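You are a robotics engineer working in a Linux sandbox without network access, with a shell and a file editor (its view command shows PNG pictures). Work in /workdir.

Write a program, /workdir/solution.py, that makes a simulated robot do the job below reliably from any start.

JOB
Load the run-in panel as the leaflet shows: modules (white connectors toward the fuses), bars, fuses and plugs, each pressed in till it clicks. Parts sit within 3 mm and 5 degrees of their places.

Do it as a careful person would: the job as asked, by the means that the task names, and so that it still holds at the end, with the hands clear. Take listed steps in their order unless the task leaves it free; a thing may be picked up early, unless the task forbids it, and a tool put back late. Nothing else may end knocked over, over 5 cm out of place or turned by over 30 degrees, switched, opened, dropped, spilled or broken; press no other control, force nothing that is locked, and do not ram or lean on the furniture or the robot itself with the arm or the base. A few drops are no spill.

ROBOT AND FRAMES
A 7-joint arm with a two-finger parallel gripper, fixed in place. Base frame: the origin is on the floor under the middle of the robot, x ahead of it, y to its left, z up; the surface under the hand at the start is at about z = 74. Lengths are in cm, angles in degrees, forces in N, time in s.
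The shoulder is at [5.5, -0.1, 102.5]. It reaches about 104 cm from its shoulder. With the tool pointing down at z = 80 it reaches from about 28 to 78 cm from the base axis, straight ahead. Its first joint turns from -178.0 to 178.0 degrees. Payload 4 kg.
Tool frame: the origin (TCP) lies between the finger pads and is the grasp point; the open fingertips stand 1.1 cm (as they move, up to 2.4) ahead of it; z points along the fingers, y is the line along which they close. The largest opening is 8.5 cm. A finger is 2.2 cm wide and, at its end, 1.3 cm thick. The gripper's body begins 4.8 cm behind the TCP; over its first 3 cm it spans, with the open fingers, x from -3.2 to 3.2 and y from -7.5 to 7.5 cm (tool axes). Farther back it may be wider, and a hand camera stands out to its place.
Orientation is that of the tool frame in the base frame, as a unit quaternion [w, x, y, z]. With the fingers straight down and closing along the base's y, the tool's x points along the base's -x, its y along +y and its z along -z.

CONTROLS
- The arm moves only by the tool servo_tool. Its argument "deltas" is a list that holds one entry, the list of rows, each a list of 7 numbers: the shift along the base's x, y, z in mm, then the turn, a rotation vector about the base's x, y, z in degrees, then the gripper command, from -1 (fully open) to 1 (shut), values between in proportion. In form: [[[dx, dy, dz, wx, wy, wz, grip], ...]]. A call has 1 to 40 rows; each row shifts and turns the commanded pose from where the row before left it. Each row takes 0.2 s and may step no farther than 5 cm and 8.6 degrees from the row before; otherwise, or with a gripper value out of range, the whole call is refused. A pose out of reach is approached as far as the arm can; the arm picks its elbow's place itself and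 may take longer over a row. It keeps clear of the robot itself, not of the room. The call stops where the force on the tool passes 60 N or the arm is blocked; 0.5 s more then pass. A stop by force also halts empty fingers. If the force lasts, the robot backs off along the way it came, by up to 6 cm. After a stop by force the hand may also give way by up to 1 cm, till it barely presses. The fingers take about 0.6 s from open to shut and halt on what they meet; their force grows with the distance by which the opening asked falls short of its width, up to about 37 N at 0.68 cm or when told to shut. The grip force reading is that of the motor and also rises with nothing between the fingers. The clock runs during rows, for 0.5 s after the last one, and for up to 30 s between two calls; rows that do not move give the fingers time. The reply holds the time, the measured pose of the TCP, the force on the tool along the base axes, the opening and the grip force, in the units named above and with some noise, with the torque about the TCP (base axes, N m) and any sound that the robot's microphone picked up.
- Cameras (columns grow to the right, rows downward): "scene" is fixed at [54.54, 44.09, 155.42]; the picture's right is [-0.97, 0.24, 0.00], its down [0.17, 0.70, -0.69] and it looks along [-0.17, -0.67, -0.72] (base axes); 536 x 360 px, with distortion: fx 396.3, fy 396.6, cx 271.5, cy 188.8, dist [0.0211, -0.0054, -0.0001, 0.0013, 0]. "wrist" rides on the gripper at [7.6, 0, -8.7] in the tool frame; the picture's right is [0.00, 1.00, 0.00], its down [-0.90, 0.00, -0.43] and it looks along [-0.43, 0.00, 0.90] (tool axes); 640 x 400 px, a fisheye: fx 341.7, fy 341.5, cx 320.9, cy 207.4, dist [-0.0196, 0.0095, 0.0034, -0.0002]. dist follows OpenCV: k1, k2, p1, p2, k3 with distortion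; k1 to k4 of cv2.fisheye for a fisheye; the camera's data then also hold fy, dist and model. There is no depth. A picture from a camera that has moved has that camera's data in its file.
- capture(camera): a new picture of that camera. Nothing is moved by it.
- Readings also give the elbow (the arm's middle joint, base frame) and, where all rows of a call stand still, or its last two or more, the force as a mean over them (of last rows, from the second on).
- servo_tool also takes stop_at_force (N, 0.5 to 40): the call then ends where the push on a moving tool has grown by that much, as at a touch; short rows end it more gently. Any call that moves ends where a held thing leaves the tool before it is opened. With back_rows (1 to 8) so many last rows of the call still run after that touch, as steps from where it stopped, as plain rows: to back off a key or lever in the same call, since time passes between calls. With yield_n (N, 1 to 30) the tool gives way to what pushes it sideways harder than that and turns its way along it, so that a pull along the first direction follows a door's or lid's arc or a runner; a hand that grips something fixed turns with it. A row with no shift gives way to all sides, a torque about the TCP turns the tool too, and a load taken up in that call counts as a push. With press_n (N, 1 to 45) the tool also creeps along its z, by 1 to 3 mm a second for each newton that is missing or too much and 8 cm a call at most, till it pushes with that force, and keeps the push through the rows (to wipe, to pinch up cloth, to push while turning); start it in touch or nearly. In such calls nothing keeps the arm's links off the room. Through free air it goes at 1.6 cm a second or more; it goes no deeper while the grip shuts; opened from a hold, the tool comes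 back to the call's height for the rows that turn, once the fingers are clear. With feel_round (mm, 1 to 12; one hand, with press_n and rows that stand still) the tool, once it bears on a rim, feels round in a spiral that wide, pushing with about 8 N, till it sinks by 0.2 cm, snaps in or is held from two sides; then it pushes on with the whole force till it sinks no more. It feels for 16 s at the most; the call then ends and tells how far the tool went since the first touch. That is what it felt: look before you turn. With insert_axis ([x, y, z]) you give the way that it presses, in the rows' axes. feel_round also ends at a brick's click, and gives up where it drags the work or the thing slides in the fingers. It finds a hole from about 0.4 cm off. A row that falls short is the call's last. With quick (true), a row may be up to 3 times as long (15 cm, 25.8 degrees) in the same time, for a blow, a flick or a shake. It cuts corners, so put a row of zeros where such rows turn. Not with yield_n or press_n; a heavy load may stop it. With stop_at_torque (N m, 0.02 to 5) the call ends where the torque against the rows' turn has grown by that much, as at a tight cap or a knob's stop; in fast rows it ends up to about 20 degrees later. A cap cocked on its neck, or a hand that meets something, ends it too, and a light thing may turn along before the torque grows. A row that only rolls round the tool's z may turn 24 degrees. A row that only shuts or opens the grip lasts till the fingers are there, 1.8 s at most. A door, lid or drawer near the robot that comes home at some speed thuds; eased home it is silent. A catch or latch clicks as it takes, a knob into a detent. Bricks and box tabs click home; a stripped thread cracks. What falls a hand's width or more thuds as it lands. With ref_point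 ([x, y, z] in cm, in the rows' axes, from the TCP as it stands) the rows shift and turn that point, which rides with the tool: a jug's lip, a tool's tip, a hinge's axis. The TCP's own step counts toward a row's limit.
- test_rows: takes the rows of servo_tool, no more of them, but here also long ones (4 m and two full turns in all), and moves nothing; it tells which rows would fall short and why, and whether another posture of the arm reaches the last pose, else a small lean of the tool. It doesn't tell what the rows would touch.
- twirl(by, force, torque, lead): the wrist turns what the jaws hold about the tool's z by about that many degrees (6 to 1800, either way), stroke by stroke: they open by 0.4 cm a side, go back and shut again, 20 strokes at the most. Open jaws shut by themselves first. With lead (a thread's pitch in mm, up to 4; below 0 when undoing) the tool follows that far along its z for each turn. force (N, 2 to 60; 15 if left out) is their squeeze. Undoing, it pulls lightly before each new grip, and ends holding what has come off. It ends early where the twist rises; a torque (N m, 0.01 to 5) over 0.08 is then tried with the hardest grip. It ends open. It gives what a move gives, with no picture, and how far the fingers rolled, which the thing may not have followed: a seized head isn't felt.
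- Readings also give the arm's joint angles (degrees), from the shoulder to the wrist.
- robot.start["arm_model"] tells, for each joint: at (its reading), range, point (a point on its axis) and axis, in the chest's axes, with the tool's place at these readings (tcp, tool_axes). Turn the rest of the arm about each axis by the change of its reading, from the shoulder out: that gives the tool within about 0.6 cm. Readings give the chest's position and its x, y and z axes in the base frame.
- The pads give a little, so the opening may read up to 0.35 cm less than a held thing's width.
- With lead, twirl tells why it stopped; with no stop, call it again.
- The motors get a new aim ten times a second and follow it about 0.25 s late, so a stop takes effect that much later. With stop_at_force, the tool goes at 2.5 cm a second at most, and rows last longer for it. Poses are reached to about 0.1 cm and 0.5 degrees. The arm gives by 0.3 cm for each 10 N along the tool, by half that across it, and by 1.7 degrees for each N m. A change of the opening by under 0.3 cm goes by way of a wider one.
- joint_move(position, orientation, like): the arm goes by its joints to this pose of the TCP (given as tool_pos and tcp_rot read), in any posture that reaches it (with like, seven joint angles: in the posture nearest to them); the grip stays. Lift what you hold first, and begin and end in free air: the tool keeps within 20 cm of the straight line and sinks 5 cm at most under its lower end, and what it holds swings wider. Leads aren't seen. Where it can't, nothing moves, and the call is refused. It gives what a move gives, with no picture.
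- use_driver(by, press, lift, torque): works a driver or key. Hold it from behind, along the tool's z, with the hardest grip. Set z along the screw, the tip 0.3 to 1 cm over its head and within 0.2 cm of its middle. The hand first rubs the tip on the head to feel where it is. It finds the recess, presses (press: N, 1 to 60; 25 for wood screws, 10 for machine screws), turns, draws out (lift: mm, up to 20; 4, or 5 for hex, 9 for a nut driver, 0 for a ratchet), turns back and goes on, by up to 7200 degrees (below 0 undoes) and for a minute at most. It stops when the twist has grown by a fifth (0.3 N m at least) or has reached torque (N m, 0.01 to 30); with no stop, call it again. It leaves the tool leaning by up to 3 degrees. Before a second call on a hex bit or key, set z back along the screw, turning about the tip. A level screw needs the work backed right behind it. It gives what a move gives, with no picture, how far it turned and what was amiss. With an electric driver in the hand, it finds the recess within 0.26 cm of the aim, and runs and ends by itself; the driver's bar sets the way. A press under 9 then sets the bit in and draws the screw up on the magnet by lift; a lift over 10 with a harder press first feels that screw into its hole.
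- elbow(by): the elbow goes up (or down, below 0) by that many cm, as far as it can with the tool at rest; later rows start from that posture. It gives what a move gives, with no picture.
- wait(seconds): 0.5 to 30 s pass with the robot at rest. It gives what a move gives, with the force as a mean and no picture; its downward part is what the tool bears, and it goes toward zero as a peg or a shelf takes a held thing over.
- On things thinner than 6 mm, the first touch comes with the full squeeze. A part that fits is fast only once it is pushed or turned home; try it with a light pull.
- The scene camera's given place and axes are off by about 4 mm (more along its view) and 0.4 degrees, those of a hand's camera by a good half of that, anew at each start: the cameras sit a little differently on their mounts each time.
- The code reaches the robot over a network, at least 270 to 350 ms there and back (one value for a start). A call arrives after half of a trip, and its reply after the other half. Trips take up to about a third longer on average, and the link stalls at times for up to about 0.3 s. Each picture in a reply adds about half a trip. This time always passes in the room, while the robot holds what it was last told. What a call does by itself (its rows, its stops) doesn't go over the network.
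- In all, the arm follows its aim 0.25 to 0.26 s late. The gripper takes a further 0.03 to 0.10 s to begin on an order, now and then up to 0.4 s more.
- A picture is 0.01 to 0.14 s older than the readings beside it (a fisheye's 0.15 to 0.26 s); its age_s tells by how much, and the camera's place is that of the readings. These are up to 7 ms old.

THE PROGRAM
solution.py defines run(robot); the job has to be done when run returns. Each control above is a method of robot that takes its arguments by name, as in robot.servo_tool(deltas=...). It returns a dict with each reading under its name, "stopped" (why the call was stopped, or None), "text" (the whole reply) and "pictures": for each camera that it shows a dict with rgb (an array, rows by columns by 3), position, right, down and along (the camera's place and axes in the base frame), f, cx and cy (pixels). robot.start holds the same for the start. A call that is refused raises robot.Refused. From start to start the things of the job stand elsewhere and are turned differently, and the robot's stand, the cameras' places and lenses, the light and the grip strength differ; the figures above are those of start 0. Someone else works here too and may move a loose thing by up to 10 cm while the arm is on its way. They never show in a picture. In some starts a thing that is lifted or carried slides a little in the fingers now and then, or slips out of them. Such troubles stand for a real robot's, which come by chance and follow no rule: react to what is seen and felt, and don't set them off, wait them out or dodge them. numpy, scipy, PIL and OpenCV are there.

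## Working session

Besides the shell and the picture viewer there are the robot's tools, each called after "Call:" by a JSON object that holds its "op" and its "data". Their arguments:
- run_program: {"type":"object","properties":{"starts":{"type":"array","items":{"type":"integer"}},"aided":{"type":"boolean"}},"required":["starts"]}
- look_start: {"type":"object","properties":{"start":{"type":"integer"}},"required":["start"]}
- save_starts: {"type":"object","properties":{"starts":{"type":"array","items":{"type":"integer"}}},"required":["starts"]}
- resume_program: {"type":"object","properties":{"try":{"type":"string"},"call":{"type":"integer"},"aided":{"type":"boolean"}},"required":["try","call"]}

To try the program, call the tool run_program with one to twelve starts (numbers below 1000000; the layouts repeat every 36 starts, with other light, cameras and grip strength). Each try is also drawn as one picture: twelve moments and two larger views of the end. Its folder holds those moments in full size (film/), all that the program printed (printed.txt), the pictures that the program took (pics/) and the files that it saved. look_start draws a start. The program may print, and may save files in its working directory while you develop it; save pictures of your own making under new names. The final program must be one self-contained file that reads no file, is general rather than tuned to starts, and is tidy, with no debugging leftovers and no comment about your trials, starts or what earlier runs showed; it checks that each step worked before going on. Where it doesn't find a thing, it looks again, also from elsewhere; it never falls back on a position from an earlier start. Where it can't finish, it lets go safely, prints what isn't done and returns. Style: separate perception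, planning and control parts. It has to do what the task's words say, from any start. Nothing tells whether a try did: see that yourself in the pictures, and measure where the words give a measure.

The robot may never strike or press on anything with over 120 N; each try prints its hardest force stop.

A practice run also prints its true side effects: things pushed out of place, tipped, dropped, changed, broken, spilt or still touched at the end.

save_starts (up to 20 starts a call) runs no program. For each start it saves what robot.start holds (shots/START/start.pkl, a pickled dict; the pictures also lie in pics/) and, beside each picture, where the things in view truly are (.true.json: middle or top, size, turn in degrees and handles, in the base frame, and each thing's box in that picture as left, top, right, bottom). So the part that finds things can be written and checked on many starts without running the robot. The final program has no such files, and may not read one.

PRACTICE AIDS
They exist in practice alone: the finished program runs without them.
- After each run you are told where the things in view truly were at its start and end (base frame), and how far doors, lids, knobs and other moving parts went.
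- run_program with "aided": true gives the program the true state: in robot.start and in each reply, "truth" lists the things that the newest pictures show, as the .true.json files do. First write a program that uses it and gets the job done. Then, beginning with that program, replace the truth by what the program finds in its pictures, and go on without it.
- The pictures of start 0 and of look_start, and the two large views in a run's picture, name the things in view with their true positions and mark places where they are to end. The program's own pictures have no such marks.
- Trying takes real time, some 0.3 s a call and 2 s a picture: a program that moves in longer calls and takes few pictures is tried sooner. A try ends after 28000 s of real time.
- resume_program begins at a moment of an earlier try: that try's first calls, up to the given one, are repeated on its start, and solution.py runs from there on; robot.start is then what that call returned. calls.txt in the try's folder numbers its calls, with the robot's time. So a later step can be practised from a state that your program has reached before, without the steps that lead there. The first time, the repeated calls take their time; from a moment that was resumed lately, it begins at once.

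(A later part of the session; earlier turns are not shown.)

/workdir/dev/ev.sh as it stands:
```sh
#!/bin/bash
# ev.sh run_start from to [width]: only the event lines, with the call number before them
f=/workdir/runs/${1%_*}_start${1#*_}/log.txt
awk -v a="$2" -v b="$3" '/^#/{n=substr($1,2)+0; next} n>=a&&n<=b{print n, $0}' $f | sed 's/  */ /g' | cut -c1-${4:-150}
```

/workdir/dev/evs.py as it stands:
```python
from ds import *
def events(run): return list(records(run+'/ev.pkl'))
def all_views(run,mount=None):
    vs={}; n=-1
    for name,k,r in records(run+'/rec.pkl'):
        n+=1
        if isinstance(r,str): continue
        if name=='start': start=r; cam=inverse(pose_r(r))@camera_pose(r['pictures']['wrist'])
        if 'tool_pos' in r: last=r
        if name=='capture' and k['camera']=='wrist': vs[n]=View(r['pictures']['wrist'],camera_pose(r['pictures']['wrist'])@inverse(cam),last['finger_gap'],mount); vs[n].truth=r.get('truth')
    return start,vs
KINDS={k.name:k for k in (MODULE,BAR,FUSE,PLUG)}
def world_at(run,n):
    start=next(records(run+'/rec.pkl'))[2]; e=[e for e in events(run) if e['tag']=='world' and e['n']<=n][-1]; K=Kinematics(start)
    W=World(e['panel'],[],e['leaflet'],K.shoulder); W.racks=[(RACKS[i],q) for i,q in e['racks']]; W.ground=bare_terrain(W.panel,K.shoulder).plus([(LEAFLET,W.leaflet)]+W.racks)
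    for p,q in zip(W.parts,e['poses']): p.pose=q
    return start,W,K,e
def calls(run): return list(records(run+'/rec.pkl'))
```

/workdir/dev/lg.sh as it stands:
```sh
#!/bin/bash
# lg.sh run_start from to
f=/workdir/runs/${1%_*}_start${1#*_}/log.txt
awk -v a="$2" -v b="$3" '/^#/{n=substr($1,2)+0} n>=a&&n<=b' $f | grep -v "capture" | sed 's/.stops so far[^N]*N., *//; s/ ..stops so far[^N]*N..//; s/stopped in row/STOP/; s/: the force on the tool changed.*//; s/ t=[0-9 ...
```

View /workdir/v/a.png

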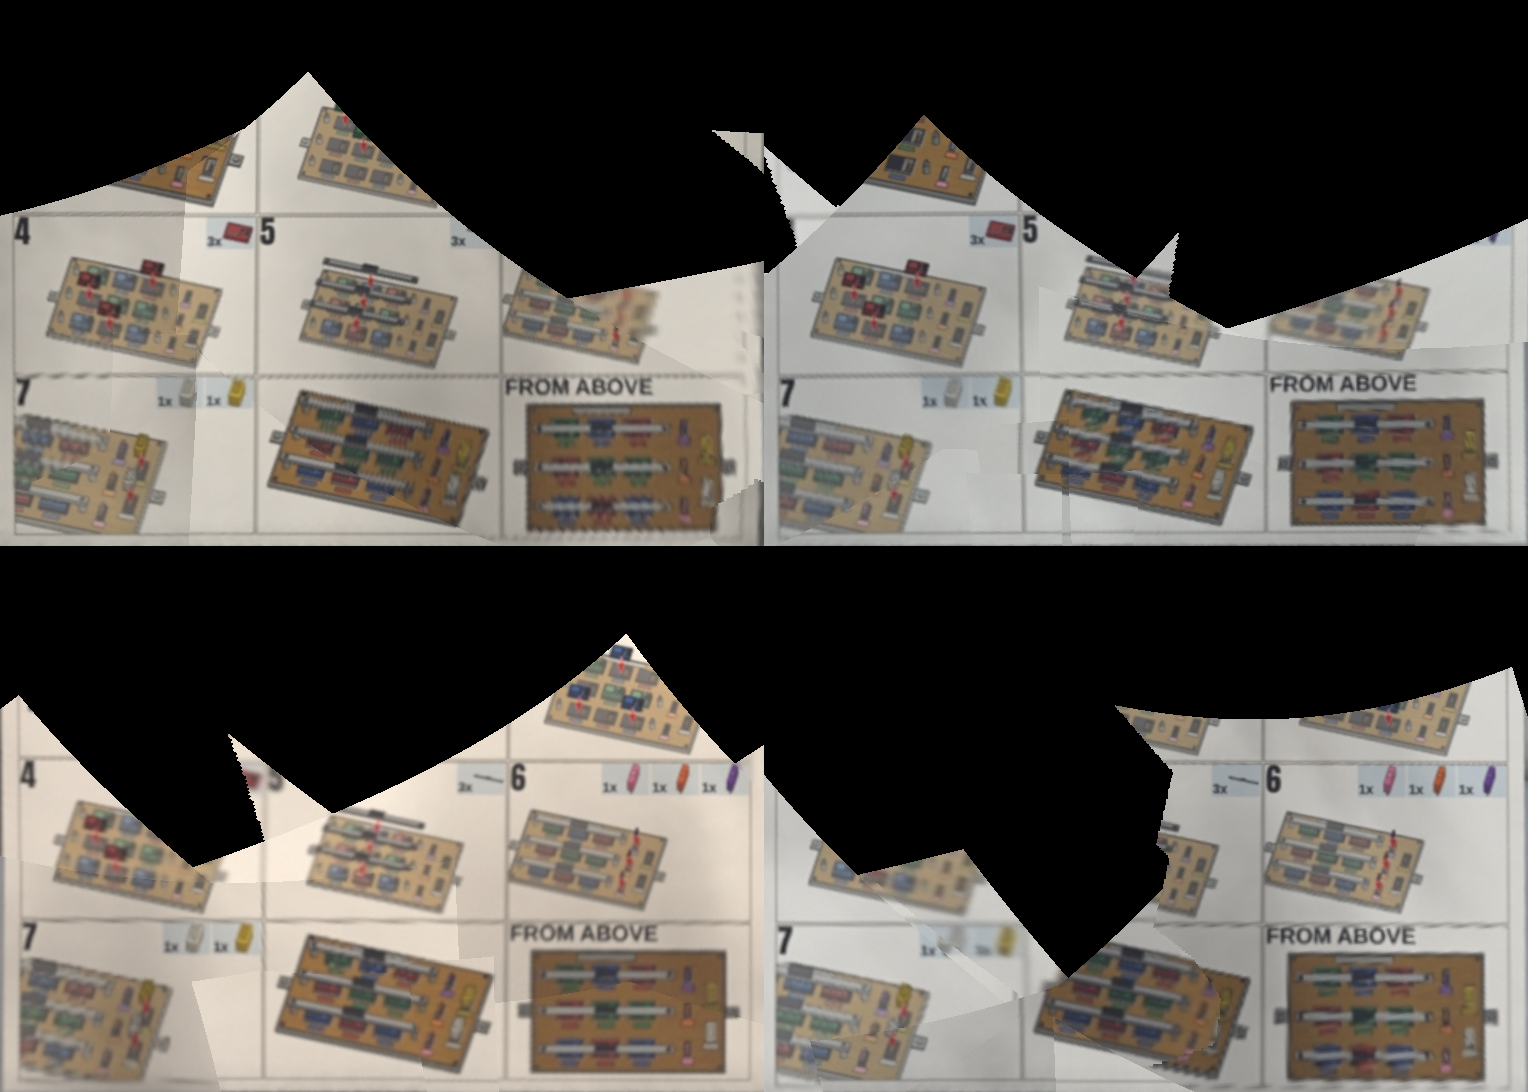

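```bash
cd /workdir && for s in 11 27 36 38 39 41 44 45 46; do echo "== $s $(tail -1 runs/015_start$s/log.txt | cut -c1-100)"; dev/ev.sh 015_$s 0 2000 130 | grep -E "PRINT|DRAG|HINTS|False" | grep -v INSERTED; done
```

```text
== 11 END cpu 151s mem 277MB real 1379s
40 CONFIRM green module False [0. 0. 0.] [0. 0. 0.] share 0.34 up [ 0.14 -0. 0.99] 1.0s
57 PRINT green module: it slipped out of the fingers; trying again
503 PRINT The panel is loaded.
== 27 END cpu 171s mem 278MB real 1431s
98 HINTS green module [[-27.2, -11.5, -0.4]]
520 PRINT The panel is loaded.
== 36 END cpu 190s mem 278MB real 1468s
355 PRINT orange fuse: the fingers didn't close on it as they should; trying again
442 CONFIRM white plug False [0. 0. 0.] [0. 0. 0.] share 0.16 up [-0. 0. -1.] 0.9s
451 CONFIRM white plug False [0. 0. 0.] [0. 0. 0.] share 0.07 up [0.69 0.05 0.72] 0.6s
515 PRINT The panel is loaded.
== 38 END cpu 208s mem 277MB real 1360s
449 PRINT The panel is loaded.
== 39 END cpu 135s mem 277MB real 1305s
137 PRINT blue module: it slipped out of the fingers; trying again
485 PRINT The panel is loaded.
== 41 END cpu 334s mem 270MB real 1901s
208 PRINT red module: it slipped out of the fingers; trying again
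300 PRINT red module: it slipped out of the fingers; trying again
560 PRINT white plug: there is no way to take it; trying again
569 CONFIRM white plug False [0. 0. 0.] [0. 0. 0.] share 0.20 up [ 0. -0. -1.] 1.1s
575 CONFIRM white plug False [0. 0. 0.] [0. 0. 0.] share 0.13 up [ 0.76 -0.12 -0.63] 0.2s
582 CONFIRM white plug False [0. 0. 0.] [0. 0. 0.] share 0.14 up [ 0. -0. -1.] 0.8s
606 CONFIRM white plug False [0. 0. 0.] [0. 0. 0.] share 0.23 up [-0. 0. -1.] 1.0s
661 PRINT The panel is loaded.
== 44 END cpu 311s mem 278MB real 1651s
75 CONFIRM green module False [0. 0. 0.] [0. 0. 0.] share 0.30 up [-0.08 -0.17 0.98] 0.8s
536 PRINT The panel is loaded.
== 45 END cpu 211s mem 294MB real 1667s
81 PRINT green module: the hand couldn't get there; trying again
129 PRINT green module: it slipped out of the fingers; trying again
373 PRINT red module: it slipped out of the fingers; trying again
576 CONFIRM white plug False [0. 0. 0.] [0. 0. 0.] share 0.32 up [ 0. -0. 1.] 1.1s
638 PRINT The panel is loaded.
== 46 END cpu 491s mem 278MB real 2532s
295 PRINT bar: it slipped out of the fingers; trying again
308 CONFIRM bar False [0. 0. 0.] [0. 0. 0.] share 0.20 up [0.07 0.99 0.08] 1.1s
317 CONFIRM bar False [0. 0. 0.] [0. 0. 0.] share 0.18 up [ 0.07 0.98 -0.17] 0.4s
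343 CONFIRM bar False [0. 0. 0.] [0. 0. 0.] share 0.23 up [-0.06 0.96 -0.27] 0.9s
350 CONFIRM bar False [0. 0. 0.] [0. 0. 0.] share 0.13 up [-0.07 1. -0. ] 1.1s
359 CONFIRM bar False [0. 0. 0.] [0. 0. 0.] share 0.27 up [0.07 1. 0. ] 0.8s
386 CONFIRM bar False [0. 0. 0.] [0. 0. 0.] share 0.15 up [-0.06 1. 0. ] 0.6s
398 CONFIRM bar False [0. 0. 0.] [0. 0. 0.] share 0.21 up [0.07 1. 0. ] 1.1s
419 HINTS bar [[53.0, -6.7, -0.6], [56.0, -5.7, -0.6], [50.5, -7.5, -0.6]]
441 CONFIRM bar False [0. 0. 0.] [0. 0. 0.] share 0.22 up [-0.02 0.95 -0.3 ] 0.8s
449 CONFIRM bar False [0. 0. 0.] [0. 0. 0.] share 0.22 up [0.07 1. 0. ] 1.0s
457 CONFIRM bar False [0. 0. 0.] [0. 0. 0.] share 0.18 up [0.07 1. 0. ] 0.4s
469 PRINT bar: the fingers didn't close on it as they should; trying again
495 PRINT bar: it has slid too far in the fingers; trying again
647 PRINT purple fuse: the fingers didn't close on it as they should; trying again
732 CONFIRM yellow plug False [0. 0. 0.] [0. 0. 0.] share 0.03 up [ 0.29 -0.32 -0.9 ] 0.2s
743 CONFIRM yellow plug False [0. 0. 0.] [0. 0. 0.] share 0.04 up [-0.15 0.37 -0.92] 0.3s
768 CONFIRM yellow plug False [0. 0. 0.] [0. 0. 0.] share 0.04 up [-0.3 0.32 -0.9 ] 0.3s
777 CONFIRM yellow plug False [0. 0. 0.] [0. 0. 0.] share 0.04 up [-0.15 0.38 -0.91] 0.3s
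787 CONFIRM yellow plug False [0. 0. 0.] [0. 0. 0.] share 0.09 up [-0.15 0.36 -0.92] 0.3s
801 PRINT yellow plug: the fingers didn't close on it as they should; trying again
813 CONFIRM yellow plug False [0. 0. 0.] [0. 0. 0.] share 0.04 up [ 0.13 -0.41 -0.9 ] 0.2s
823 CONFIRM yellow plug False [0. 0. 0.] [0. 0. 0.] share 0.04 up [ 0. -0. 1.] 0.4s
832 CONFIRM yellow plug False [0. 0. 0.] [0. 0. 0.] share 0.04 up [ 0.13 -0.37 -0.92] 0.2s
842 CONFIRM yellow plug False [0. 0. 0.] [0. 0. 0.] share 0.03 up [-0.12 0.51 -0.85] 0.2s
851 CONFIRM yellow plug False [0. 0. 0.] [0. 0. 0.] share 0.11 up [-0.14 0.39 -0.91] 0.3s
870 PRINT yellow plug: the fingers didn't close on it as they should; trying again
882 CONFIRM yellow plug False [0. 0. 0.] [0. 0. 0.] share 0.05 up [-0.15 0.22 -0.96] 0.3s
926 PRINT The panel is loaded.
```

```bash
cd /workdir && dev/ev.sh 015_46 280 345 170; echo ...; dev/ev.sh 015_46 440 520 170; echo ...;  dev/ev.sh 015_46 722 790 170; dev/ev.sh 015_46 860 926 170; cat dev/show.py
```

```text
281 INSERTED bar [-0.13 -0.14 0. ] [ 0.2 -0.2 0.2] True 11
286 SITS bar True [-0.08 -0.01 0. ] [ 0.6 -0.4 -0. ] share 0.69
286 PLAN bar at [51.9 -0.7 0.5] -> seat [ 0. -6.6 2. ] cost 0.6 w 1.2 spare 0.65 lean [5, 0] 0.3s
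288 CONFIRM bar True [-0.03 0.01 0.05] [ 0. -0.2 -0. ] share 0.72 up [ 0.08 -0.01 1. ] 0.8s
288 PLAN bar at [51.9 -0.7 0.5] -> seat [ 0. -6.6 2. ] cost 0.6 w 1.2 spare 0.65 lean [5, 0] 0.3s
295 PRINT bar: it slipped out of the fingers; trying again
302 SEARCH 4s [('bar', [52.7, -6.5, 0.4])]
302 PLAN bar at [52.7 -6.5 0.4] -> seat [ 0. -6.6 2. ] cost 0.7 w 1.2 spare 0.65 lean [4, 0] 0.3s
304 CONFIRM bar True [0.27 0.78 0.67] [85.2 -0. 0.1] share 0.50 up [0.07 0.99 0.08] 0.8s
304 PLAN bar at [52.4 -6.4 0.2] -> seat [ 0. -6.6 2. ] cost 4.0 w 4.0 spare 0.65 lean [33, 53] 6.4s
308 CONFIRM bar False [0. 0. 0.] [0. 0. 0.] share 0.20 up [0.07 0.99 0.08] 1.1s
312 SEARCH 2s [('bar', [49.7, -7.0, 0.3])]
312 PLAN bar at [49.7 -7. 0.3] -> ASIDE [ 54. -15.5 -0.8] cost 7.5 w 4.0 spare 0.65 lean [40, 60] 2.8s
317 CONFIRM bar False [0. 0. 0.] [0. 0. 0.] share 0.18 up [ 0.07 0.98 -0.17] 0.4s
321 SEARCH 2s ['LOST bar']
338 SEARCH 11s [('bar', [52.9, -7.1, 0.1]), ('pink fuse', [49.2, 10.0, -0.8]), ('orange fuse', [36.7, 2.6, -1.2]), ('purple fuse', [25.9, -11.2, -1.1]), ('white plug', [3
338 PLAN bar at [52.9 -7.1 0.1] -> ASIDE [ 46.7 -15.5 -0.1] cost 6.7 w 4.0 spare 0.65 lean [19, 0] 2.3s
340 CONFIRM bar True [-0.04 -0.12 0.08] [-2.9 0.1 0.1] share 0.59 up [-0.06 0.96 -0.27] 0.8s
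340 PLAN bar at [52.9 -7.2 0. ] -> ASIDE [ 54. -12.5 -0.8] cost 7.0 w 4.0 spare 0.65 lean [61, 45] 2.1s
343 CONFIRM bar False [0. 0. 0.] [0. 0. 0.] share 0.23 up [-0.06 0.96 -0.27] 0.9s
...
441 CONFIRM bar False [0. 0. 0.] [0. 0. 0.] share 0.22 up [-0.02 0.95 -0.3 ] 0.8s
447 SEARCH 2s [('bar', [50.9, -6.7, 0.0])]
447 PLAN bar at [50.9 -6.7 0. ] -> seat [ 0. -6.6 2. ] cost 5.9 w 4.0 spare 0.65 lean [53, 38] 6.0s
449 CONFIRM bar False [0. 0. 0.] [0. 0. 0.] share 0.22 up [0.07 1. 0. ] 1.0s
453 SEARCH 3s [('bar', [54.9, -5.5, -0.0])]
453 PLAN bar at [54.9 -5.5 -0. ] -> ASIDE [ 54. -12.5 -0.8] cost 6.6 w 4.0 spare 0.65 lean [30, 60] 2.6s
457 CONFIRM bar False [0. 0. 0.] [0. 0. 0.] share 0.18 up [0.07 1. 0. ] 0.4s
461 SEARCH 2s [('bar', [52.6, -6.5, 0.4])]
461 PLAN bar at [52.6 -6.5 0.4] -> seat [ 0. -6.6 2. ] cost 0.8 w 1.2 spare 0.65 lean [4, 0] 0.5s
463 CONFIRM bar True [ 0.19 -0.12 0.15] [0.1 0.9 0. ] share 0.50 up [-0.09 0. 1. ] 0.9s
463 PLAN bar at [52.9 -6.5 0.6] -> seat [ 0. -6.6 2. ] cost 0.7 w 1.2 spare 0.65 lean [5, 0] 0.3s
469 PRINT bar: the fingers didn't close on it as they should; trying again
476 SEARCH 1s [('bar', [53.1, -7.6, -0.7])]
476 PLAN bar at [53.1 -7.6 -0.7] -> seat [ 0. -6.6 2. ] cost 5.9 w 4.0 spare 0.65 lean [52, 38] 6.0s
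482 CONFIRM bar True [ 0.06 0. -0. ] [-0. 0. 0.] share 0.66 up [0. 1. 0.] 1.1s
482 PLAN bar at [53. -7.6 -0.7] -> seat [ 0. -6.6 2. ] cost 5.6 w 4.0 spare 0.65 lean [52, 38] 5.7s
495 INHAND bar share 0.75 d [0.12 0.03 0.24] rot [-0.1 4. 0. ]
495 PRINT bar: it has slid too far in the fingers; trying again
...
722 INSERTED white plug [0.08 0.06 0.02] [ 0.2 -0.3 0.2] True 16
727 SITS white plug True [ 0.08 -0.01 -0.02] [ 0. -1. -0.] share 0.69
727 PLAN yellow plug at [-26.6 -7.2 1.5] -> ASIDE [-42.6 -14.1 -0. ] cost 6.6 w 3.1 spare 0.28 lean [38, 38] 7.6s
732 CONFIRM yellow plug False [0. 0. 0.] [0. 0. 0.] share 0.03 up [ 0.29 -0.32 -0.9 ] 0.2s
738 SEARCH 1s [('yellow plug', [-26.4, -6.9, 1.6])]
738 PLAN yellow plug at [-26.4 -6.9 1.6] -> ASIDE [-42.6 -14.1 -0. ] cost 7.1 w 3.1 spare 0.65 lean [41, 45] 6.6s
743 CONFIRM yellow plug False [0. 0. 0.] [0. 0. 0.] share 0.04 up [-0.15 0.37 -0.92] 0.3s
749 SEARCH 1s ['LOST yellow plug']
765 SEARCH 3s [('yellow plug', [-26.6, -7.2, 1.4])]
765 PLAN yellow plug at [-26.6 -7.2 1.4] -> ASIDE [-42.6 -14.1 -0. ] cost 6.6 w 3.1 spare 0.28 lean [32, 45] 7.2s
768 CONFIRM yellow plug False [0. 0. 0.] [0. 0. 0.] share 0.04 up [-0.3 0.32 -0.9 ] 0.3s
774 SEARCH 1s [('yellow plug', [-26.4, -6.9, 1.5])]
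774 PLAN yellow plug at [-26.4 -6.9 1.5] -> ASIDE [-42.6 -14.1 -0. ] cost 7.4 w 3.1 spare 0.65 lean [41, 45] 7.2s
777 CONFIRM yellow plug False [0. 0. 0.] [0. 0. 0.] share 0.04 up [-0.15 0.38 -0.91] 0.3s
783 SEARCH 1s [('yellow plug', [-26.8, -6.9, 0.8])]
783 PLAN yellow plug at [-26.8 -6.9 0.8] -> ASIDE [-42.6 -14.1 -0. ] cost 9.1 w 3.1 spare 0.28 lean [35, 53] 6.7s
787 CONFIRM yellow plug False [0. 0. 0.] [0. 0. 0.] share 0.09 up [-0.15 0.36 -0.92] 0.3s
864 CONFIRM yellow plug True [ 0.06 -0.18 -0.09] [-1. -0.9 -0.6] share 0.35 up [-0.13 0.54 -0.83] 0.8s
864 PLAN yellow plug at [-26.5 -6.9 1.3] -> ASIDE [-42.6 -14.1 -0. ] cost 9.1 w 3.1 spare 0.65 lean [52, 38] 6.7s
870 PRINT yellow plug: the fingers didn't close on it as they should; trying again
879 SEARCH 1s [('yellow plug', [-26.7, -6.9, 1.3])]
879 PLAN yellow plug at [-26.7 -6.9 1.3] -> ASIDE [-42.6 -14.1 -0. ] cost 6.7 w 3.1 spare 0.28 lean [38, 45] 7.4s
882 CONFIRM yellow plug False [0. 0. 0.] [0. 0. 0.] share 0.05 up [-0.15 0.22 -0.96] 0.3s
888 SEARCH 1s ['LOST yellow plug']
904 SEARCH 4s [('yellow plug', [41.6, 23.7, 0.1])]
904 PLAN yellow plug at [41.6 23.7 0.1] -> seat [18.1 3.6 0.7] cost 0.9 w 3.1 spare 0.65 lean [15, 15] 0.6s
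907 CONFIRM yellow plug True [ 0.06 -0.15 0. ] [ 0. -0. 3.2] share 0.59 up [0. 0. 1.] 1.1s
907 PLAN yellow plug at [41.7 23.8 0.1] -> seat [18.1 3.6 0.7] cost 1.0 w 3.1 spare 0.65 lean [15, 15] 0.6s
917 INHAND yellow plug share 0.58 d [0.02 0.04 0. ] rot [ 0. 0. -0.]
920 INSERTED yellow plug [-0.02 -0.07 0.08] [0.5 1.4 0.3] True 17
925 SITS yellow plug True [ 0.04 -0.06 0.01] [0.2 0.5 0.4] share 0.61
926 PRINT The panel is loaded.
926 END cpu 491s mem 278MB real 2532s
"""show.py run:n[,n..] ... : overlays of the events nearest before call n; prints truth comparison"""
from evs import *
ims=[]
for a in sys.argv[1:]:
    r,ns=a.split(':'); run=glob.glob(f'runs/{r.split("_")[0]}_start{r.split("_")[1]}')[0]; ev=[e for e in events(run) if e['tag']!='world' and e['n']]; _,vs=all_views(run)
    for n in map(int,ns.split(',')):
        e=[e for e in ev if e['n']<=n][-1]; v=vs[e['n']]; v.remount(e['mount']); p=Part(KINDS[e['kind']],e['colour']); p.pose=e['pose']
        size=float(os.environ.get('SIZE',28 if p.kind is BAR else 5 if p.kind is FUSE else 9))
        try: d,dy,dt,t=compare(p,v.truth); o=f'd {d.round(2)} yaw {dy:.1f} tilt {dt:.1f} (true tilt {t["tilt"]})'
        except Exception as x: o=''
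        print(r,e['n'],e['tag'],p.name,'up',p.pose[2,:3].round(2),o)
        ims.append(label(draw(v,[(p.shape,p.pose)],size=size,n=300),f'{r} #{e["n"]} {e["tag"]}'))
        if os.environ.get('RAW'): ims.append(draw(v,[],p.centre(),size=size,n=300))
tile(ims,6,'v/a.png')
```

```bash
cd /workdir && cat src/40_fit.py src/60_parts.py
```

```text
# =============================================================================
# Perception: fitting the edges of a shape to pictures
# =============================================================================

# Paints that stand out from whatever lies behind them.
DISTINCT = set(HUES) | {"dark"}


class Edges:
    """The edges that a shape shows to one view at a pose, and the paints on both their sides."""

    def __init__(self, shape, pose, view, hidden=None):
        self.view = view
        eye = carry(inverse(pose), view.eye)
        points, tangents = shape.edge_points, shape.edge_tangents
        rays = unit(points - eye)
        keep = (view.shows(view.project(carry(pose, points))) & (np.abs(dot(rays, tangents)) < 0.95)
                & (cast(shape.boxes, eye, rays)[0] > length(points - eye) - 0.02))
        if hidden is not None:
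            keep[keep] = ~hidden(view, carry(pose, points[keep]))
        points, tangents, rays = points[keep], tangents[keep], rays[keep]
        across = unit(np.cross(tangents, rays)) * 0.6 / view.lens.focal[0]
        (_, box_a, face_a), (_, box_b, face_b) = (cast(shape.boxes, eye, rays + side * across) for side in (-1, 1))
        names = np.array(shape.paints + [""])
        real = (names[box_a] != names[box_b]) | (face_a != face_b) & (box_a >= 0)
        self.points, self.tangents = points[real], tangents[real]
        self.sides = names[box_a][real], names[box_b][real]
        # An edge between two faces of one paint may be too faint to see.
        self.worth = np.where(self.sides[0] == self.sides[1], 0.35, 1.0)

    def measure(self, pose, reach):
        """Looks across each edge, `reach` pixels each way, for the step that suits it best.

        Sets `offsets` (pixels from each edge to its step), `merit` (how much the step is to be
        trusted) and `gains` (pixels that the edge moves that way per cm along each base axis).
        """
        view, self.places = self.view, carry(pose, self.points)
        pixels, slopes = view.slopes(self.places)
        along = unit(np.einsum("ni,nij->nj", self.tangents @ pose[:3, :3].T, slopes))
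        normals = along[:, ::-1] * [1, -1]
        self.gains = dot(slopes, normals[:, None])
        offsets = np.arange(-np.ceil(reach) - 2, np.ceil(reach) + 2.01, 0.5)
        line = pixels[:, None] + offsets[:, None] * normals[:, None]
        interpolation = cv2.INTER_CUBIC if reach <= 2 else cv2.INTER_LINEAR
        profile = sum(view.colours(line + side * along[:, None], interpolation) for side in (-0.7, 0.7)) / 2
        slope = length(profile[:, 4:] - profile[:, :-4]) / 2
        before, step, after = slope[:, :-2], slope[:, 1:-1], slope[:, 2:]
        place = offsets[3:-3] + 0.25 * np.clip((before - after) / (before - 2 * step + after - 1e-9), -1, 1)
        peaks = np.nonzero((step >= before) & (step > after))
        merit = np.zeros(step.shape)
        merit[peaks] = (step[peaks] / (step[peaks] + 0.04) * np.exp(-2 * (place[peaks] / reach) ** 2)
                        * self._suits(profile[:, :-6][peaks], peaks[0], 0) * self._suits(profile[:, 6:][peaks], peaks[0], 1)
                        * view.shows(line[:, 3:-3][peaks]))
        best = np.arange(len(pixels)), merit.argmax(1)
        self.offsets, self.merit = place[best], merit[best]
        return self

    def _suits(self, colours, rows, side):
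        """How well the colours on one side of these edges go with what should be there."""
        own, other, tints = self.sides[side], self.sides[1 - side], Tints(colours)
        suits = np.ones(len(rows))
        for name in set(own) - {""}:
            suits = np.where((own == name)[rows], 0.1 + 0.9 * tints(name), suits)
        for name in set(other) & DISTINCT:
            suits = np.where(((other == name) & (own == ""))[rows], 1 - 0.8 * tints(name), suits)
        return suits

    def response(self, frame):
        """Pixels that each edge moves per cm along, and per degree about, the axes of a frame."""
        levers = np.cross(self.places - frame[:3, 3], self.gains)
        return np.hstack([self.gains @ frame[:3, :3], np.radians(levers @ frame[:3, :3])])


def nudged(pose, step):
    """The pose after a small shift and turn (six numbers) in its own frame."""
    return pose @ pose_of(turn(step[3:]), step[:3])


def solve(edges, responses, reaches, step, spreads):
    """Robust least squares: carries a step on to put the edges where they were found, within about `spreads`."""
    scales = np.concatenate([np.full(len(e.points), reach / 2) for e, reach in zip(edges, reaches)])
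    slopes, offsets = np.vstack(responses) / scales[:, None], np.concatenate([e.offsets for e in edges]) / scales
    merit, change = np.concatenate([e.merit * e.worth for e in edges]), np.zeros(len(step))
    for _ in range(6):
        weight = merit / (1 + 4 * (offsets - slopes @ change) ** 2)
        normal = slopes.T @ (slopes * weight[:, None]) + np.diag(np.power(spreads, -2.0))
        change = np.linalg.solve(normal, slopes.T @ (weight * offsets) - step / np.square(spreads))
    return step + change


def support(shape, pose, views, hidden=None):
    """The share of the shape's edges that the views bear out at this pose."""
    edges = [Edges(shape, pose, view, hidden).measure(pose, 2.0) for view in views]
    return sum(e.merit @ e.worth for e in edges) / (sum(e.worth.sum() for e in edges) + 5)


def fit(shape, pose, views, spreads, reach=0.6, hidden=None, axes=None):
    """The pose near the given one at which the shape's edges lie on those in the views.

    `spreads` tells how far it may be off along and about each of the `axes` (its own, if none are
    given), `reach` how many cm an edge may be off at first.
    """
    frame = pose_of(pose[:3, :3] if axes is None else axes, carry(pose, shape.centre))
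    relative, step = inverse(frame) @ pose, np.zeros(6)
    for shares in ((1, 0.7, 0.45), (0.25, 0.12, 0)) if reach > 0.25 else ((1, 0.5, 0),):
        edges = [Edges(shape, pose, view, hidden) for view in views]
        for share in shares:
            reaches = [max(2.0, share * reach * view.scale_at(frame[:3, 3])) for view in views]
            responses = [e.measure(pose, r).response(nudged(frame, step)) for e, r in zip(edges, reaches)]
            step = solve(edges, responses, reaches, step, spreads)
            pose = nudged(frame, step) @ relative
    return pose


def calibrate(panel, views):
    """The level panel's pose and the hand camera's mount, from views of the panel from different sides."""
    spreads = (2, 2, 1, 0.003, 0.003, 3, 0.4, 0.4, 0.4, 0.5, 0.5, 0.5)
    step = np.zeros(12)
    for reach in (12, 9, 6, 4, 3, 2, 2):
        pose = nudged(panel, step[:6])
        for view in views:
            view.remount(nudged(np.eye(4), step[6:]))
        edges = [Edges(PANEL, pose, view).measure(pose, reach) for view in views]
        responses = [np.hstack([e.response(pose), -e.response(e.view.pose)]) for e in edges]
        step = solve(edges, responses, [reach] * len(views), step, spreads)
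    for view in views:
        view.remount(nudged(np.eye(4), step[6:]))
    return nudged(panel, step[:6]), nudged(np.eye(4), step[6:])


# =============================================================================
# Perception: the loose parts
# =============================================================================

class Part:
    """A part as last seen in its `views`.  `pose` is None while it is lost, `seat` is set once it is home."""

    def __init__(self, kind, colour):
        self.kind, self.colour, self.shape = kind, colour, kind.shape(colour)
        self.name = kind.name if kind is BAR else f"{colour} {kind.name}"
        self.pose, self.seat, self.views = None, None, []
        # How much worse than usual a close view of it may be; grows where glare has spoilt such a view.
        self.leeway = 1.0

    def centre(self):
        return carry(self.pose, self.shape.centre)

    def forget(self):
        self.pose, self.views = None, []


def behind(shape, pose):
    """A function that tells which points a thing hides from a view."""
    def hidden(view, points):
        rays = unit(points - view.eye) @ pose[:3, :3]
        return cast(shape.boxes, carry(inverse(pose), view.eye), rays)[0] < length(points - view.eye)

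    return hidden


class Likeness:
    """Scores poses of a part near a point by how well its painted faces cover that paint in some views."""

    def __init__(self, part, views, middle):
        points, normals, paints = part.shape.patches(min(0.7, 0.2 * part.shape.radius))
        self.points = np.float32(np.c_[points, np.ones(len(points))].T)
        self.normals, self.colourless = np.float32(unit(normals).T), part.colour in COLOURLESS
        own = np.isin(paints, list(COLOURLESS) if self.colourless else [part.colour])
        self.weights = np.float32(length(normals) * np.where(own, 1, -0.5) / length(normals[own]).sum() * 4)
        self.middle, self.layers, reach, cell = middle, [], part.shape.radius + 3, 0.1
        steps = np.arange(-reach, reach, cell)
        for view in views:
            axes = upended(unit(view.eye - middle))
            places = middle + lattice(steps, steps, [0])[:, [1, 0, 2]] @ axes
            pixels = view.project(places)
            layer = np.float32(view.evidence(part.colour, pixels) * view.shows(pixels)).reshape(len(steps), -1)
            # A pinhole camera that takes a point's offset from the middle to a place in the layer.
            distance = length(view.eye - middle)
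            camera = np.array([[distance, 0, -reach], [0, distance, -reach], [0, 0, -cell]]) @ axes
            self.layers.append((layer, np.c_[camera, distance * np.array([reach, reach, cell])], axes[2]))

    def __call__(self, poses):
        poses, score = np.float32(shifted(poses, -self.middle)), 0
        # Only the upper faces of a colourless part outshine the bench.
        weights = self.weights * (poses[:, 2, :3] @ self.normals > 0.6) if self.colourless else self.weights
        for layer, camera, toward in self.layers:
            column, row, depth = np.swapaxes(np.float32(camera) @ poses, 0, 1) @ self.points
            facing = np.maximum(np.float32(toward) @ poses[:, :3, :3] @ self.normals, 0)
            score = score + dot(facing * weights, cv2.remap(layer, column / depth, row / depth, cv2.INTER_LINEAR))
        return score / len(self.layers)


def turned(poses, rotations, pivot):
    """Poses turned in the base frame about a point of the thing."""
    point = poses[..., :3, :3] @ pivot + poses[..., :3, 3]
    rotation = rotations @ poses[..., :3, :3]
    return pose_of(rotation, point - rotation @ pivot)


def climb(score, poses, shape, sizes):
    """Moves each pose uphill on a score, in steps of these sizes."""
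    moves = np.vstack([np.zeros(6), np.eye(6), -np.eye(6)])
    for size in sizes:
        rotations = turn(moves[:, 3:] * np.degrees(size / shape.radius))
        trials = shifted(turned(poses[:, None], rotations, shape.centre), size * moves[:, :3])
        scores = score(trials.reshape(-1, 4, 4)).reshape(len(poses), -1)
        poses = trials[np.arange(len(poses)), scores.argmax(1)]
    return poses, scores.max(1)


def guesses(part, seed, score, terrain):
    """A few poses near a seed, in different attitudes, that have a high score; the best first."""
    shape, found = part.shape, []
    yaws = np.array([0, 180]) if part.kind is BAR else np.arange(0, 360, 20)
    for up in part.kind.rests:
        rotations = seed[:3, :3] @ turn(Z * yaws[:, None]) @ upended(up)
        poses = pose_of(rotations, seed[:3, 3] - rotations @ shape.boxes[0].mean(0))
        poses = shifted(poses, -Z * np.minimum(terrain.room(poses, shape.outline, 0).max(), 3))
        poses, scores = climb(score, poses, shape, (0.6, 0.4, 0.3))
        for _ in range(4 if part.kind is MODULE and not found else 2):
            best = np.argmax(scores)
            found.append(poses[best])
            scores[np.abs((yaws - yaws[best] + 180) % 360 - 180) < 50] = -9
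    poses, scores = climb(score, np.array(found), shape, (0.5, 0.5, 0.5, 0.4, 0.4, 0.3, 0.3, 0.2, 0.2, 0.1))
    return poses[np.argsort(-scores)], -np.sort(-scores)


def lettering(pose, view):
    """From -1 to 1, whether the end of a plug that a view faces has letters if it is the top, and none if not."""
    facing = pose[:3, 2] @ unit(view.eye - pose[:3, 3])
    pixels = view.project(carry(pose, lattice((-0.12, 0, 0.12), spread(-0.8, 0.8, 0.08), [PLUG_BODY[5 if facing > 0 else 4]])))
    if abs(facing) < 0.35 or not view.shows(pixels).all():
        return 0
    light = view.colours(pixels)[:, 1].reshape(3, -1).mean(0)
    return np.sign(facing) * np.clip(np.abs(np.diff(light)).sum() / (0.4 * light.max() + 1e-3) - 1, -1, 1)


def credit(part, pose, views, terrain=None):
    """How well the views bear out a pose of a part: by its edges, a plug's by its letters too; less if it is sunk."""
    shape = part.shape
    letters = np.mean([lettering(pose, view) for view in views]) if part.kind is PLUG else 0
    if terrain is None:
        return support(shape, pose, views) + 0.15 * letters
    around = carry(pose, shape.centre) + (shape.radius + 0.5) * turn(Z * np.arange(0, 360, 30)[:, None])[:, 0]
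    points = carry(pose, shape.outline)
    sunk = terrain.under(np.vstack([around, points])).min() - points[:, 2].min()
    return support(shape, pose, views, terrain.hides) + 0.15 * letters - 0.2 * ramp(sunk, 0.15, 0.55)


def at_rest(part, pose, terrain):
    """The nearest pose in which the part lies on level ground in one of its attitudes, or None."""
    rests = np.vstack([part.kind.rests @ twin[:3, :3] for twin in part.kind.twins(np.eye(4))])
    rest = rests[np.argmax(rests @ pose[2, :3])]
    level = turned(pose, upended(pose[:3, :3] @ rest), part.shape.centre)
    cloud = carry(level, part.shape.surface(0.2))
    heights = cloud[:, 2] - terrain.under(cloud)
    lowest = cloud[:, 2] < cloud[:, 2].min() + 0.06
    if not -1.0 < heights.min() < 0.6 or np.mean(heights[lowest] < heights.min() + 0.1) < 0.8:
        return None
    return shifted(level, -Z * heights.min())


def refine(part, pose, views, terrain, reach=0.5):
    """A pose fitted to the part's edges, and the share of them that the views bear out."""
    shape, hidden = part.shape, terrain.hides
    start, pose = pose, fit(shape, pose, views, (0.5, 0.5, 0.5, 8, 8, 8), reach, hidden)
    share = credit(part, pose, views, terrain)
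    if part.kind is BAR:
        # Its narrow faces tell little of its roll, and it seldom lies other than flat on one of them.
        roll = np.degrees(np.arctan2(start[2, 1], start[2, 2]))
        square = turned(start, turn(start[:3, 0] * (90 * round(roll / 90) - roll)), shape.centre)
        square = fit(shape, square, views, (0.5, 0.5, 0.5, 0.5, 8, 8), reach, hidden)
        square_share = credit(part, square, views, terrain)
        if square_share + 0.07 > share:
            pose, share = square, square_share
    level = at_rest(part, pose, terrain)
    if level is not None:
        level = fit(shape, level, views, (0.5, 0.5, 0.01, 0.2, 0.2, 8), np.clip(2 * gap_between(level, pose)[0], 0.15, 0.5),
                    hidden, np.eye(3))
        level_share = credit(part, level, views, terrain)
        # A part can't be tilted where it has nothing to lean on.
        flat = np.ptp(terrain.under(carry(pose, shape.surface(0.5)), 0.3)) < 0.1
        if level_share + (0.12 if flat else 0.03) > share:
            return level, max(share, level_share)
    return pose, share


def identify(part, seed, views, terrain):
    """The best pose of a part near a seed, and how well the views bear it out."""
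    if not views:
        return None, 0
    likeness = Likeness(part, views, seed[:3, 3])

    def score(poses):
        usual = np.abs(poses[:, 2, 0]) if part.kind is FUSE else poses[:, 2, 2]
        return (likeness(poses) + 0.08 * np.clip(usual, 0, 0.8)
                - 0.1 * np.minimum(np.abs(terrain.room(poses, part.shape.outline, 0)), 2))

    def merit(fitted):
        return fitted[1] + 0.3 * score(fitted[0][None])[0]

    poses, scores = guesses(part, seed, score, terrain)
    fits = [refine(part, pose, views, terrain) for pose in poses[scores > max(0.12, 0.7 * scores[0])][:4]]
    if not fits:
        return None, 0
    # The body alone looks the same from either end and either way up.
    best, middle = max(fits, key=merit)[0], part.shape.boxes[0].mean(0)
    for axis in {MODULE: (X, Y, Z), BAR: ()}.get(part.kind, (X, Y)):
        flipped = turned(best, turn(180 * best[:3, :3] @ axis), middle)
        if part.kind is not MODULE or flipped[2, 2] > best[2, 2] - 0.5:
            fits.append(refine(part, flipped, views, terrain, 0.25))
    return max(fits, key=merit)


def in_hand(part, pose, view):
    """The pose of a held part that may have slid down between the pads, and how well the view bears it out."""
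    shape, axes = part.shape, view.tool[:3, :3]
    down = axes[:, 1] * axes[2, 1] - Z
    firm, loose = (0.2, 0.05, 0.02, 0.1, 4, 0.1), (0.3, 0.08, 0.3, 2.5, 6, 2.5)
    # Per trial: how far it has slid, how freely it is fitted, and by how much it must fit better for that.
    trials = [(0, firm, 0), (0, loose, 0.1)] + [(slide, firm, 0.05) for slide in (0.3, 0.55, 0.8, 1.05)]
    fits = [fit(shape, shifted(pose, slide * down), [view], spreads, 0.3, axes=axes) for slide, spreads, _ in trials]
    shares = np.array([credit(part, fitted, [view]) for fitted in fits])
    sideways = np.array([(carry(fitted, shape.centre) - carry(pose, shape.centre))[:2] for fitted in fits])
    best = np.argmax(shares - [margin for _, _, margin in trials] - 0.7 * dot(sideways, sideways))
    return fits[best], shares[best]


def clearest(part, views, point):
    """Three views at most that show a point well, without those in which a part's hue is hidden or washed out."""
    views = sharpest(views, point, 5)
    if part.colour in HUES:
        patch = point + part.shape.radius * lattice(spread(-0.7, 0.7, 0.1), spread(-0.7, 0.7, 0.1), [0])
        amounts = [view.evidence(part.colour, view.project(patch)).mean() + 1 for view in views]
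        views = [view for view, amount in zip(views, amounts) if amount >= 0.5 * max(amounts)]
    return views[:3]


def seeds(part, plan, views, hidden, taken):
    """Rough poses where the views show a part's colour, outside the cells that are taken; the best first."""
    values = np.where(taken, -1, plan.mean(views, part.colour, hidden))
    if part.kind is BAR:
        def pattern(points):
            along, across = np.abs(points[:, :2]).T
            return ((along > 2.3) & (along < 11.7)) * (1.0 * (across < 0.6) - 1.0 * ((across > 0.85) & (across < 1.45)))\
                - 1.5 * ((along < 1.9) & (across < 0.5))

        return plan.matches(values, pattern, 12.5, np.arange(0, 180, 3), 0.12)
    blurred = cv2.GaussianBlur(np.nan_to_num(values, nan=-1), (0, 0), 0.35 * part.shape.radius / plan.cell)
    return (pose_of(None, plan.points[cell]) for cell in plan.peaks(blurred, 1.2 * part.shape.radius, -0.85))
```

```bash
cd /workdir && RAW=1 SIZE=14 OMP_NUM_THREADS=1 python3 dev/show.py 015_46:732,743,864,907 015_41:569,575,606 015_36:442,451 015_45:576
```

```text
015_46 732 NOconfirm yellow plug up [ 0.29 -0.32 -0.9 ] d [29.02 34.3  -0.06] yaw 85.3 tilt 153.4 (true tilt 1)
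015_46 743 NOconfirm yellow plug up [-0.15  0.37 -0.92] d [29.12 33.93  0.  ] yaw 85.2 tilt 155.3 (true tilt 1)
015_46 864 confirm yellow plug up [-0.13  0.54 -0.83] d [29.13 34.01 -0.26] yaw 82.8 tilt 145.3 (true tilt 1)
015_46 907 confirm yellow plug up [0. 0. 1.] d [0.05 0.07 0.01] yaw -0.0 tilt 0.0 (true tilt 0)
015_41 569 NOconfirm white plug up [ 0. -0. -1.] d [-24.43  77.8    0.03] yaw -6.1 tilt 180.0 (true tilt 0)
015_41 575 NOconfirm white plug up [ 0.76 -0.12 -0.63] d [-33.21  66.23   0.38] yaw 81.5 tilt 129.2 (true tilt 0)
015_41 606 NOconfirm white plug up [-0.  0. -1.] d [ 14.25 -18.72   0.03] yaw -50.6 tilt 180.0 (true tilt 0)
015_36 442 NOconfirm white plug up [-0.  0. -1.] d [27.6  77.14  0.02] yaw -50.7 tilt 180.0 (true tilt 0)
015_36 451 NOconfirm white plug up [0.69 0.05 0.72] d [45.47 77.76  0.33] yaw 37.8 tilt 43.7 (true tilt 0)
015_45 576 NOconfirm white plug up [ 0. -0.  1.] d [ 0.05 -0.01 -0.  ] yaw -0.2 tilt 0.0 (true tilt 0)
```

View /workdir/v/a.png

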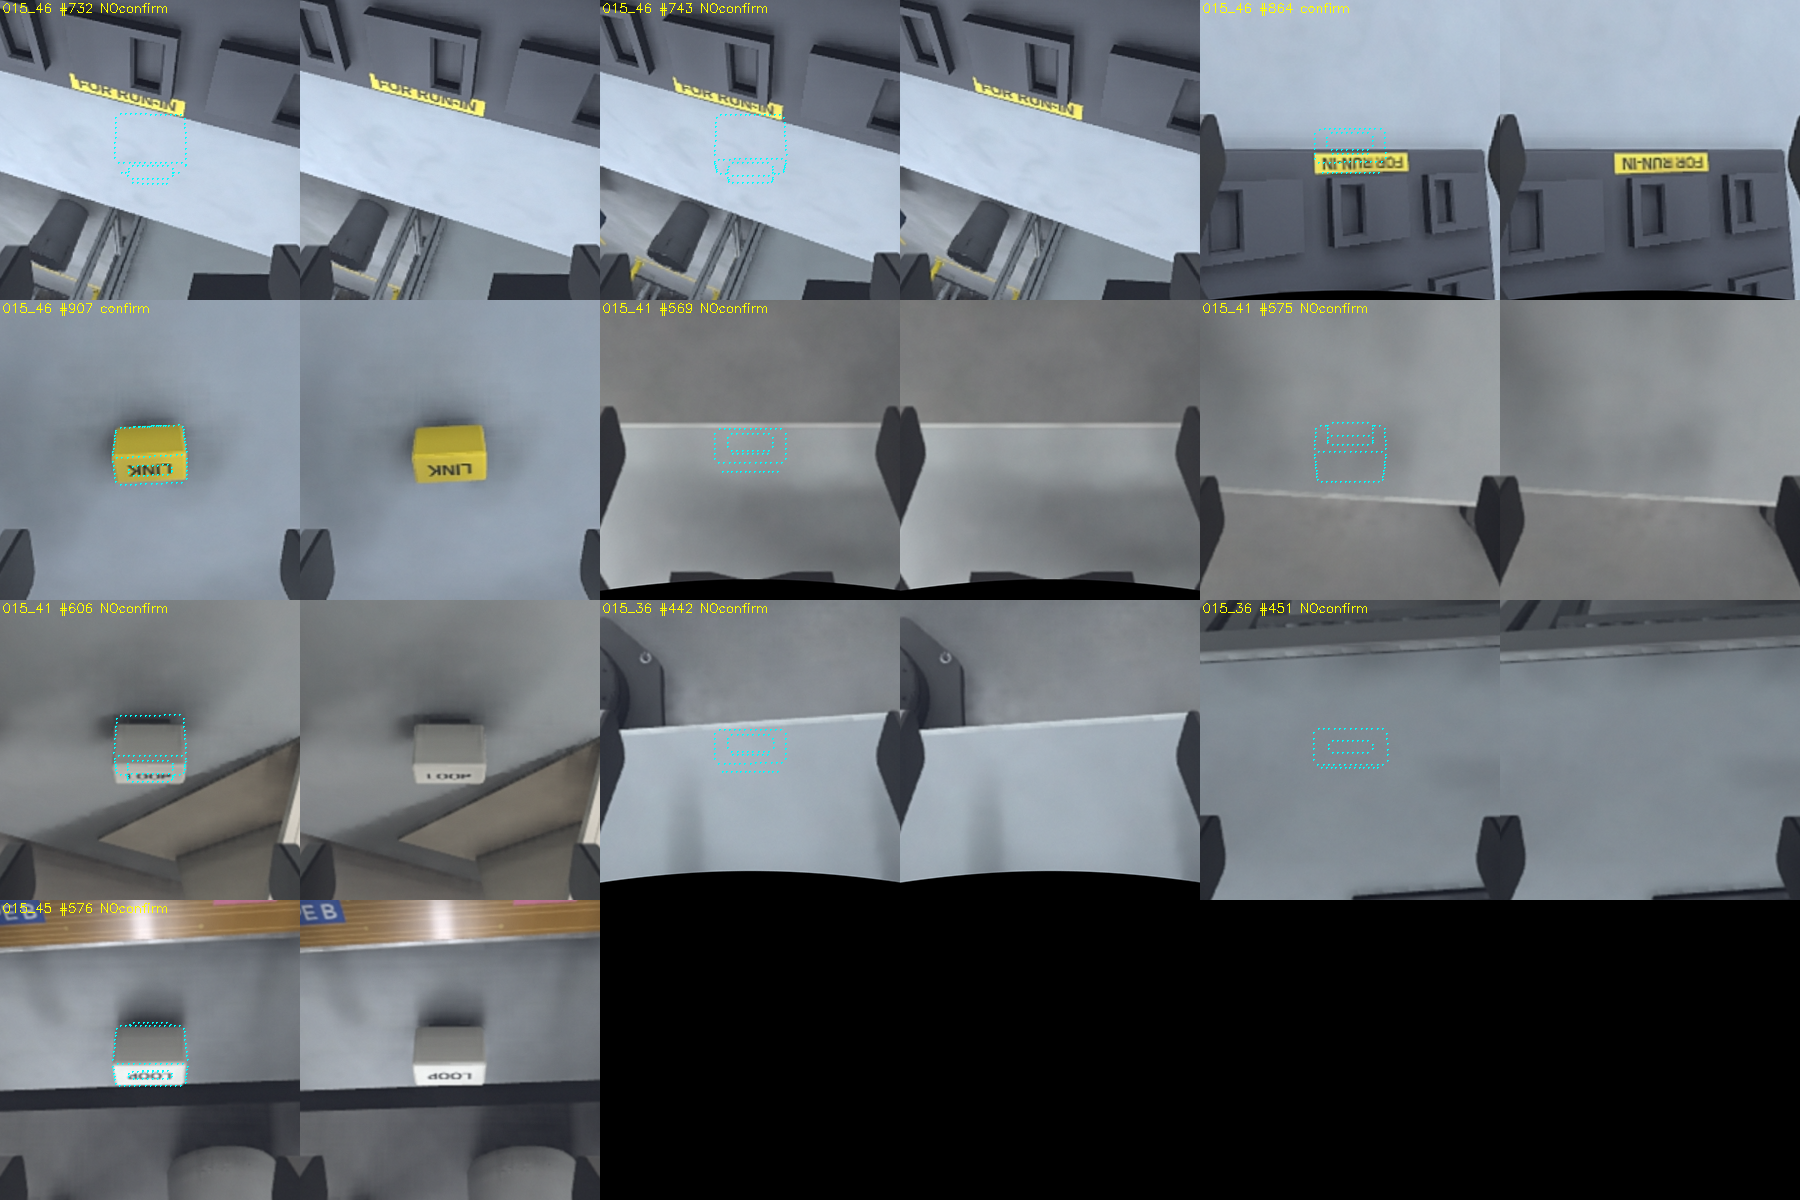

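```bash
cd /workdir && RAW=1 OMP_NUM_THREADS=1 python3 dev/show.py 015_46:288,302,304,308,340,463,476,482,495; dev/lg.sh 015_46 289 297 200; dev/lg.sh 015_46 464 470 200
```

```text
015_46 288 confirm bar up [ 0.08 -0.01  1.  ] d [-0.03  0.04  0.05] yaw -0.2 tilt 0.7 (true tilt 4)
015_46 302 found bar up [0.07 0.   1.  ] d [-0.38  0.18  0.61] yaw 0.5 tilt -124.1 (true tilt 128)
015_46 304 confirm bar up [0.07 0.99 0.08] d [-0.07  0.34  0.39] yaw 41.5 tilt -42.5 (true tilt 128)
015_46 308 NOconfirm bar up [0.07 0.99 0.08] d [-0.07  0.34  0.39] yaw 41.5 tilt -42.5 (true tilt 128)
015_46 340 confirm bar up [-0.06  0.96 -0.27] d [-0.94  0.53  0.24] yaw 12.3 tilt -22.4 (true tilt 128)
015_46 463 confirm bar up [-0.09  0.    1.  ] d [-0.49  0.11  0.79] yaw 0.5 tilt -123.1 (true tilt 128)
015_46 476 found bar up [0. 1. 0.] d [-0.03  0.    0.  ] yaw 32.8 tilt -0.0 (true tilt 90)
015_46 482 confirm bar up [0. 1. 0.] d [-0.01  0.05  0.  ] yaw 37.2 tilt -0.0 (true tilt 90)
015_46 495 inhand bar up [0.   0.07 1.  ] d [0.02 0.15 0.04] yaw -0.2 tilt 1.9 (true tilt 2)
#289 servo [0.0, 0.0, 0.0]  p=[-1.85, -62.86, 83.38] F=[0.6, -0.7, -0.2] gap=2.5  [
#290 servo [-6.7, -8.6, -20.4] {'f': 6} p=[-2.5, -63.72, 81.2] F=[-0.4, -0.8, 0.1] gap=2.5  
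#291 servo [0.1, -0.1, -25.0] {'f': 5} p=[-2.49, -63.74, 78.84] F=[-0.3, 0.1, 0.7] gap=2.5  
#292 servo [0.0, -0.0, -5.0] {'f': 2.5} p=[-2.51, -63.66, 78.31] F=[-0.9, 0.5, -1.1] gap=2.5  
#293 servo [0.0, 0.0, 0.0]  p=[-2.51, -63.66, 78.3] F=[-0.3, 0.8, -0.4] gap=1.18  [
#294 servo [0.0, 0.0, 0.0]  p=[-2.5, -63.67, 78.3] F=[-0.9, -0.5, -0.9] gap=1.18  [
#295 servo [-0.3, 0.6, 49.6]  p=[-2.55, -63.63, 83.28] F=[-0.3, -0.6, -0.6] gap=0.03  ['STOP 5: the held thing left the tool; the commanded pose is now the measured one']
  PRINT bar: it slipped out of the fingers; trying again
#296 servo [0.0, 0.0, 0.0]  p=[-2.55, -63.63, 83.28] F=[-0.3, 0.1, 0.5] gap=2.48  [
#297 servo [-0.5, 0.4, 40.0]  p=[-2.53, -63.65, 87.28] F=[-0.4, 0.6, -0.7] gap=2.48  
#464 servo [0.0, 0.0, 0.0]  p=[-6.4, -59.27, 83.32] F=[0.2, -0.2, -0.5] gap=2.46  [
#465 servo [-2.3, -1.6, -18.6] {'f': 6} p=[-6.6, -59.43, 81.44] F=[0.4, -0.4, -0.4] gap=2.46  
#466 servo [0.0, -0.0, -25.0] {'f': 5} p=[-6.74, -59.36, 78.87] F=[0.4, 0.2, 0.5] gap=2.46  
#467 servo [0.0, -0.0, -5.0] {'f': 2.5} p=[-6.75, -59.32, 78.5] F=[0.1, 0.5, 0.0] gap=2.46  
#468 servo [0.0, 0.0, 0.0]  p=[-6.74, -59.34, 78.54] F=[-0.2, -0.4, -0.5] gap=0.91  [
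#469 servo [0.0, 0.0, 0.0]  p=[-6.69, -59.36, 78.51] F=[-0.3, -1.4, 0.1] gap=0.03  [
  PRINT bar: the fingers didn't close on it as they should; trying again
#470 servo [0.0, 0.0, 0.0]  p=[-6.7, -59.36, 78.51] F=[-0.3, 0.0, 0.7] gap=2.46  [
```

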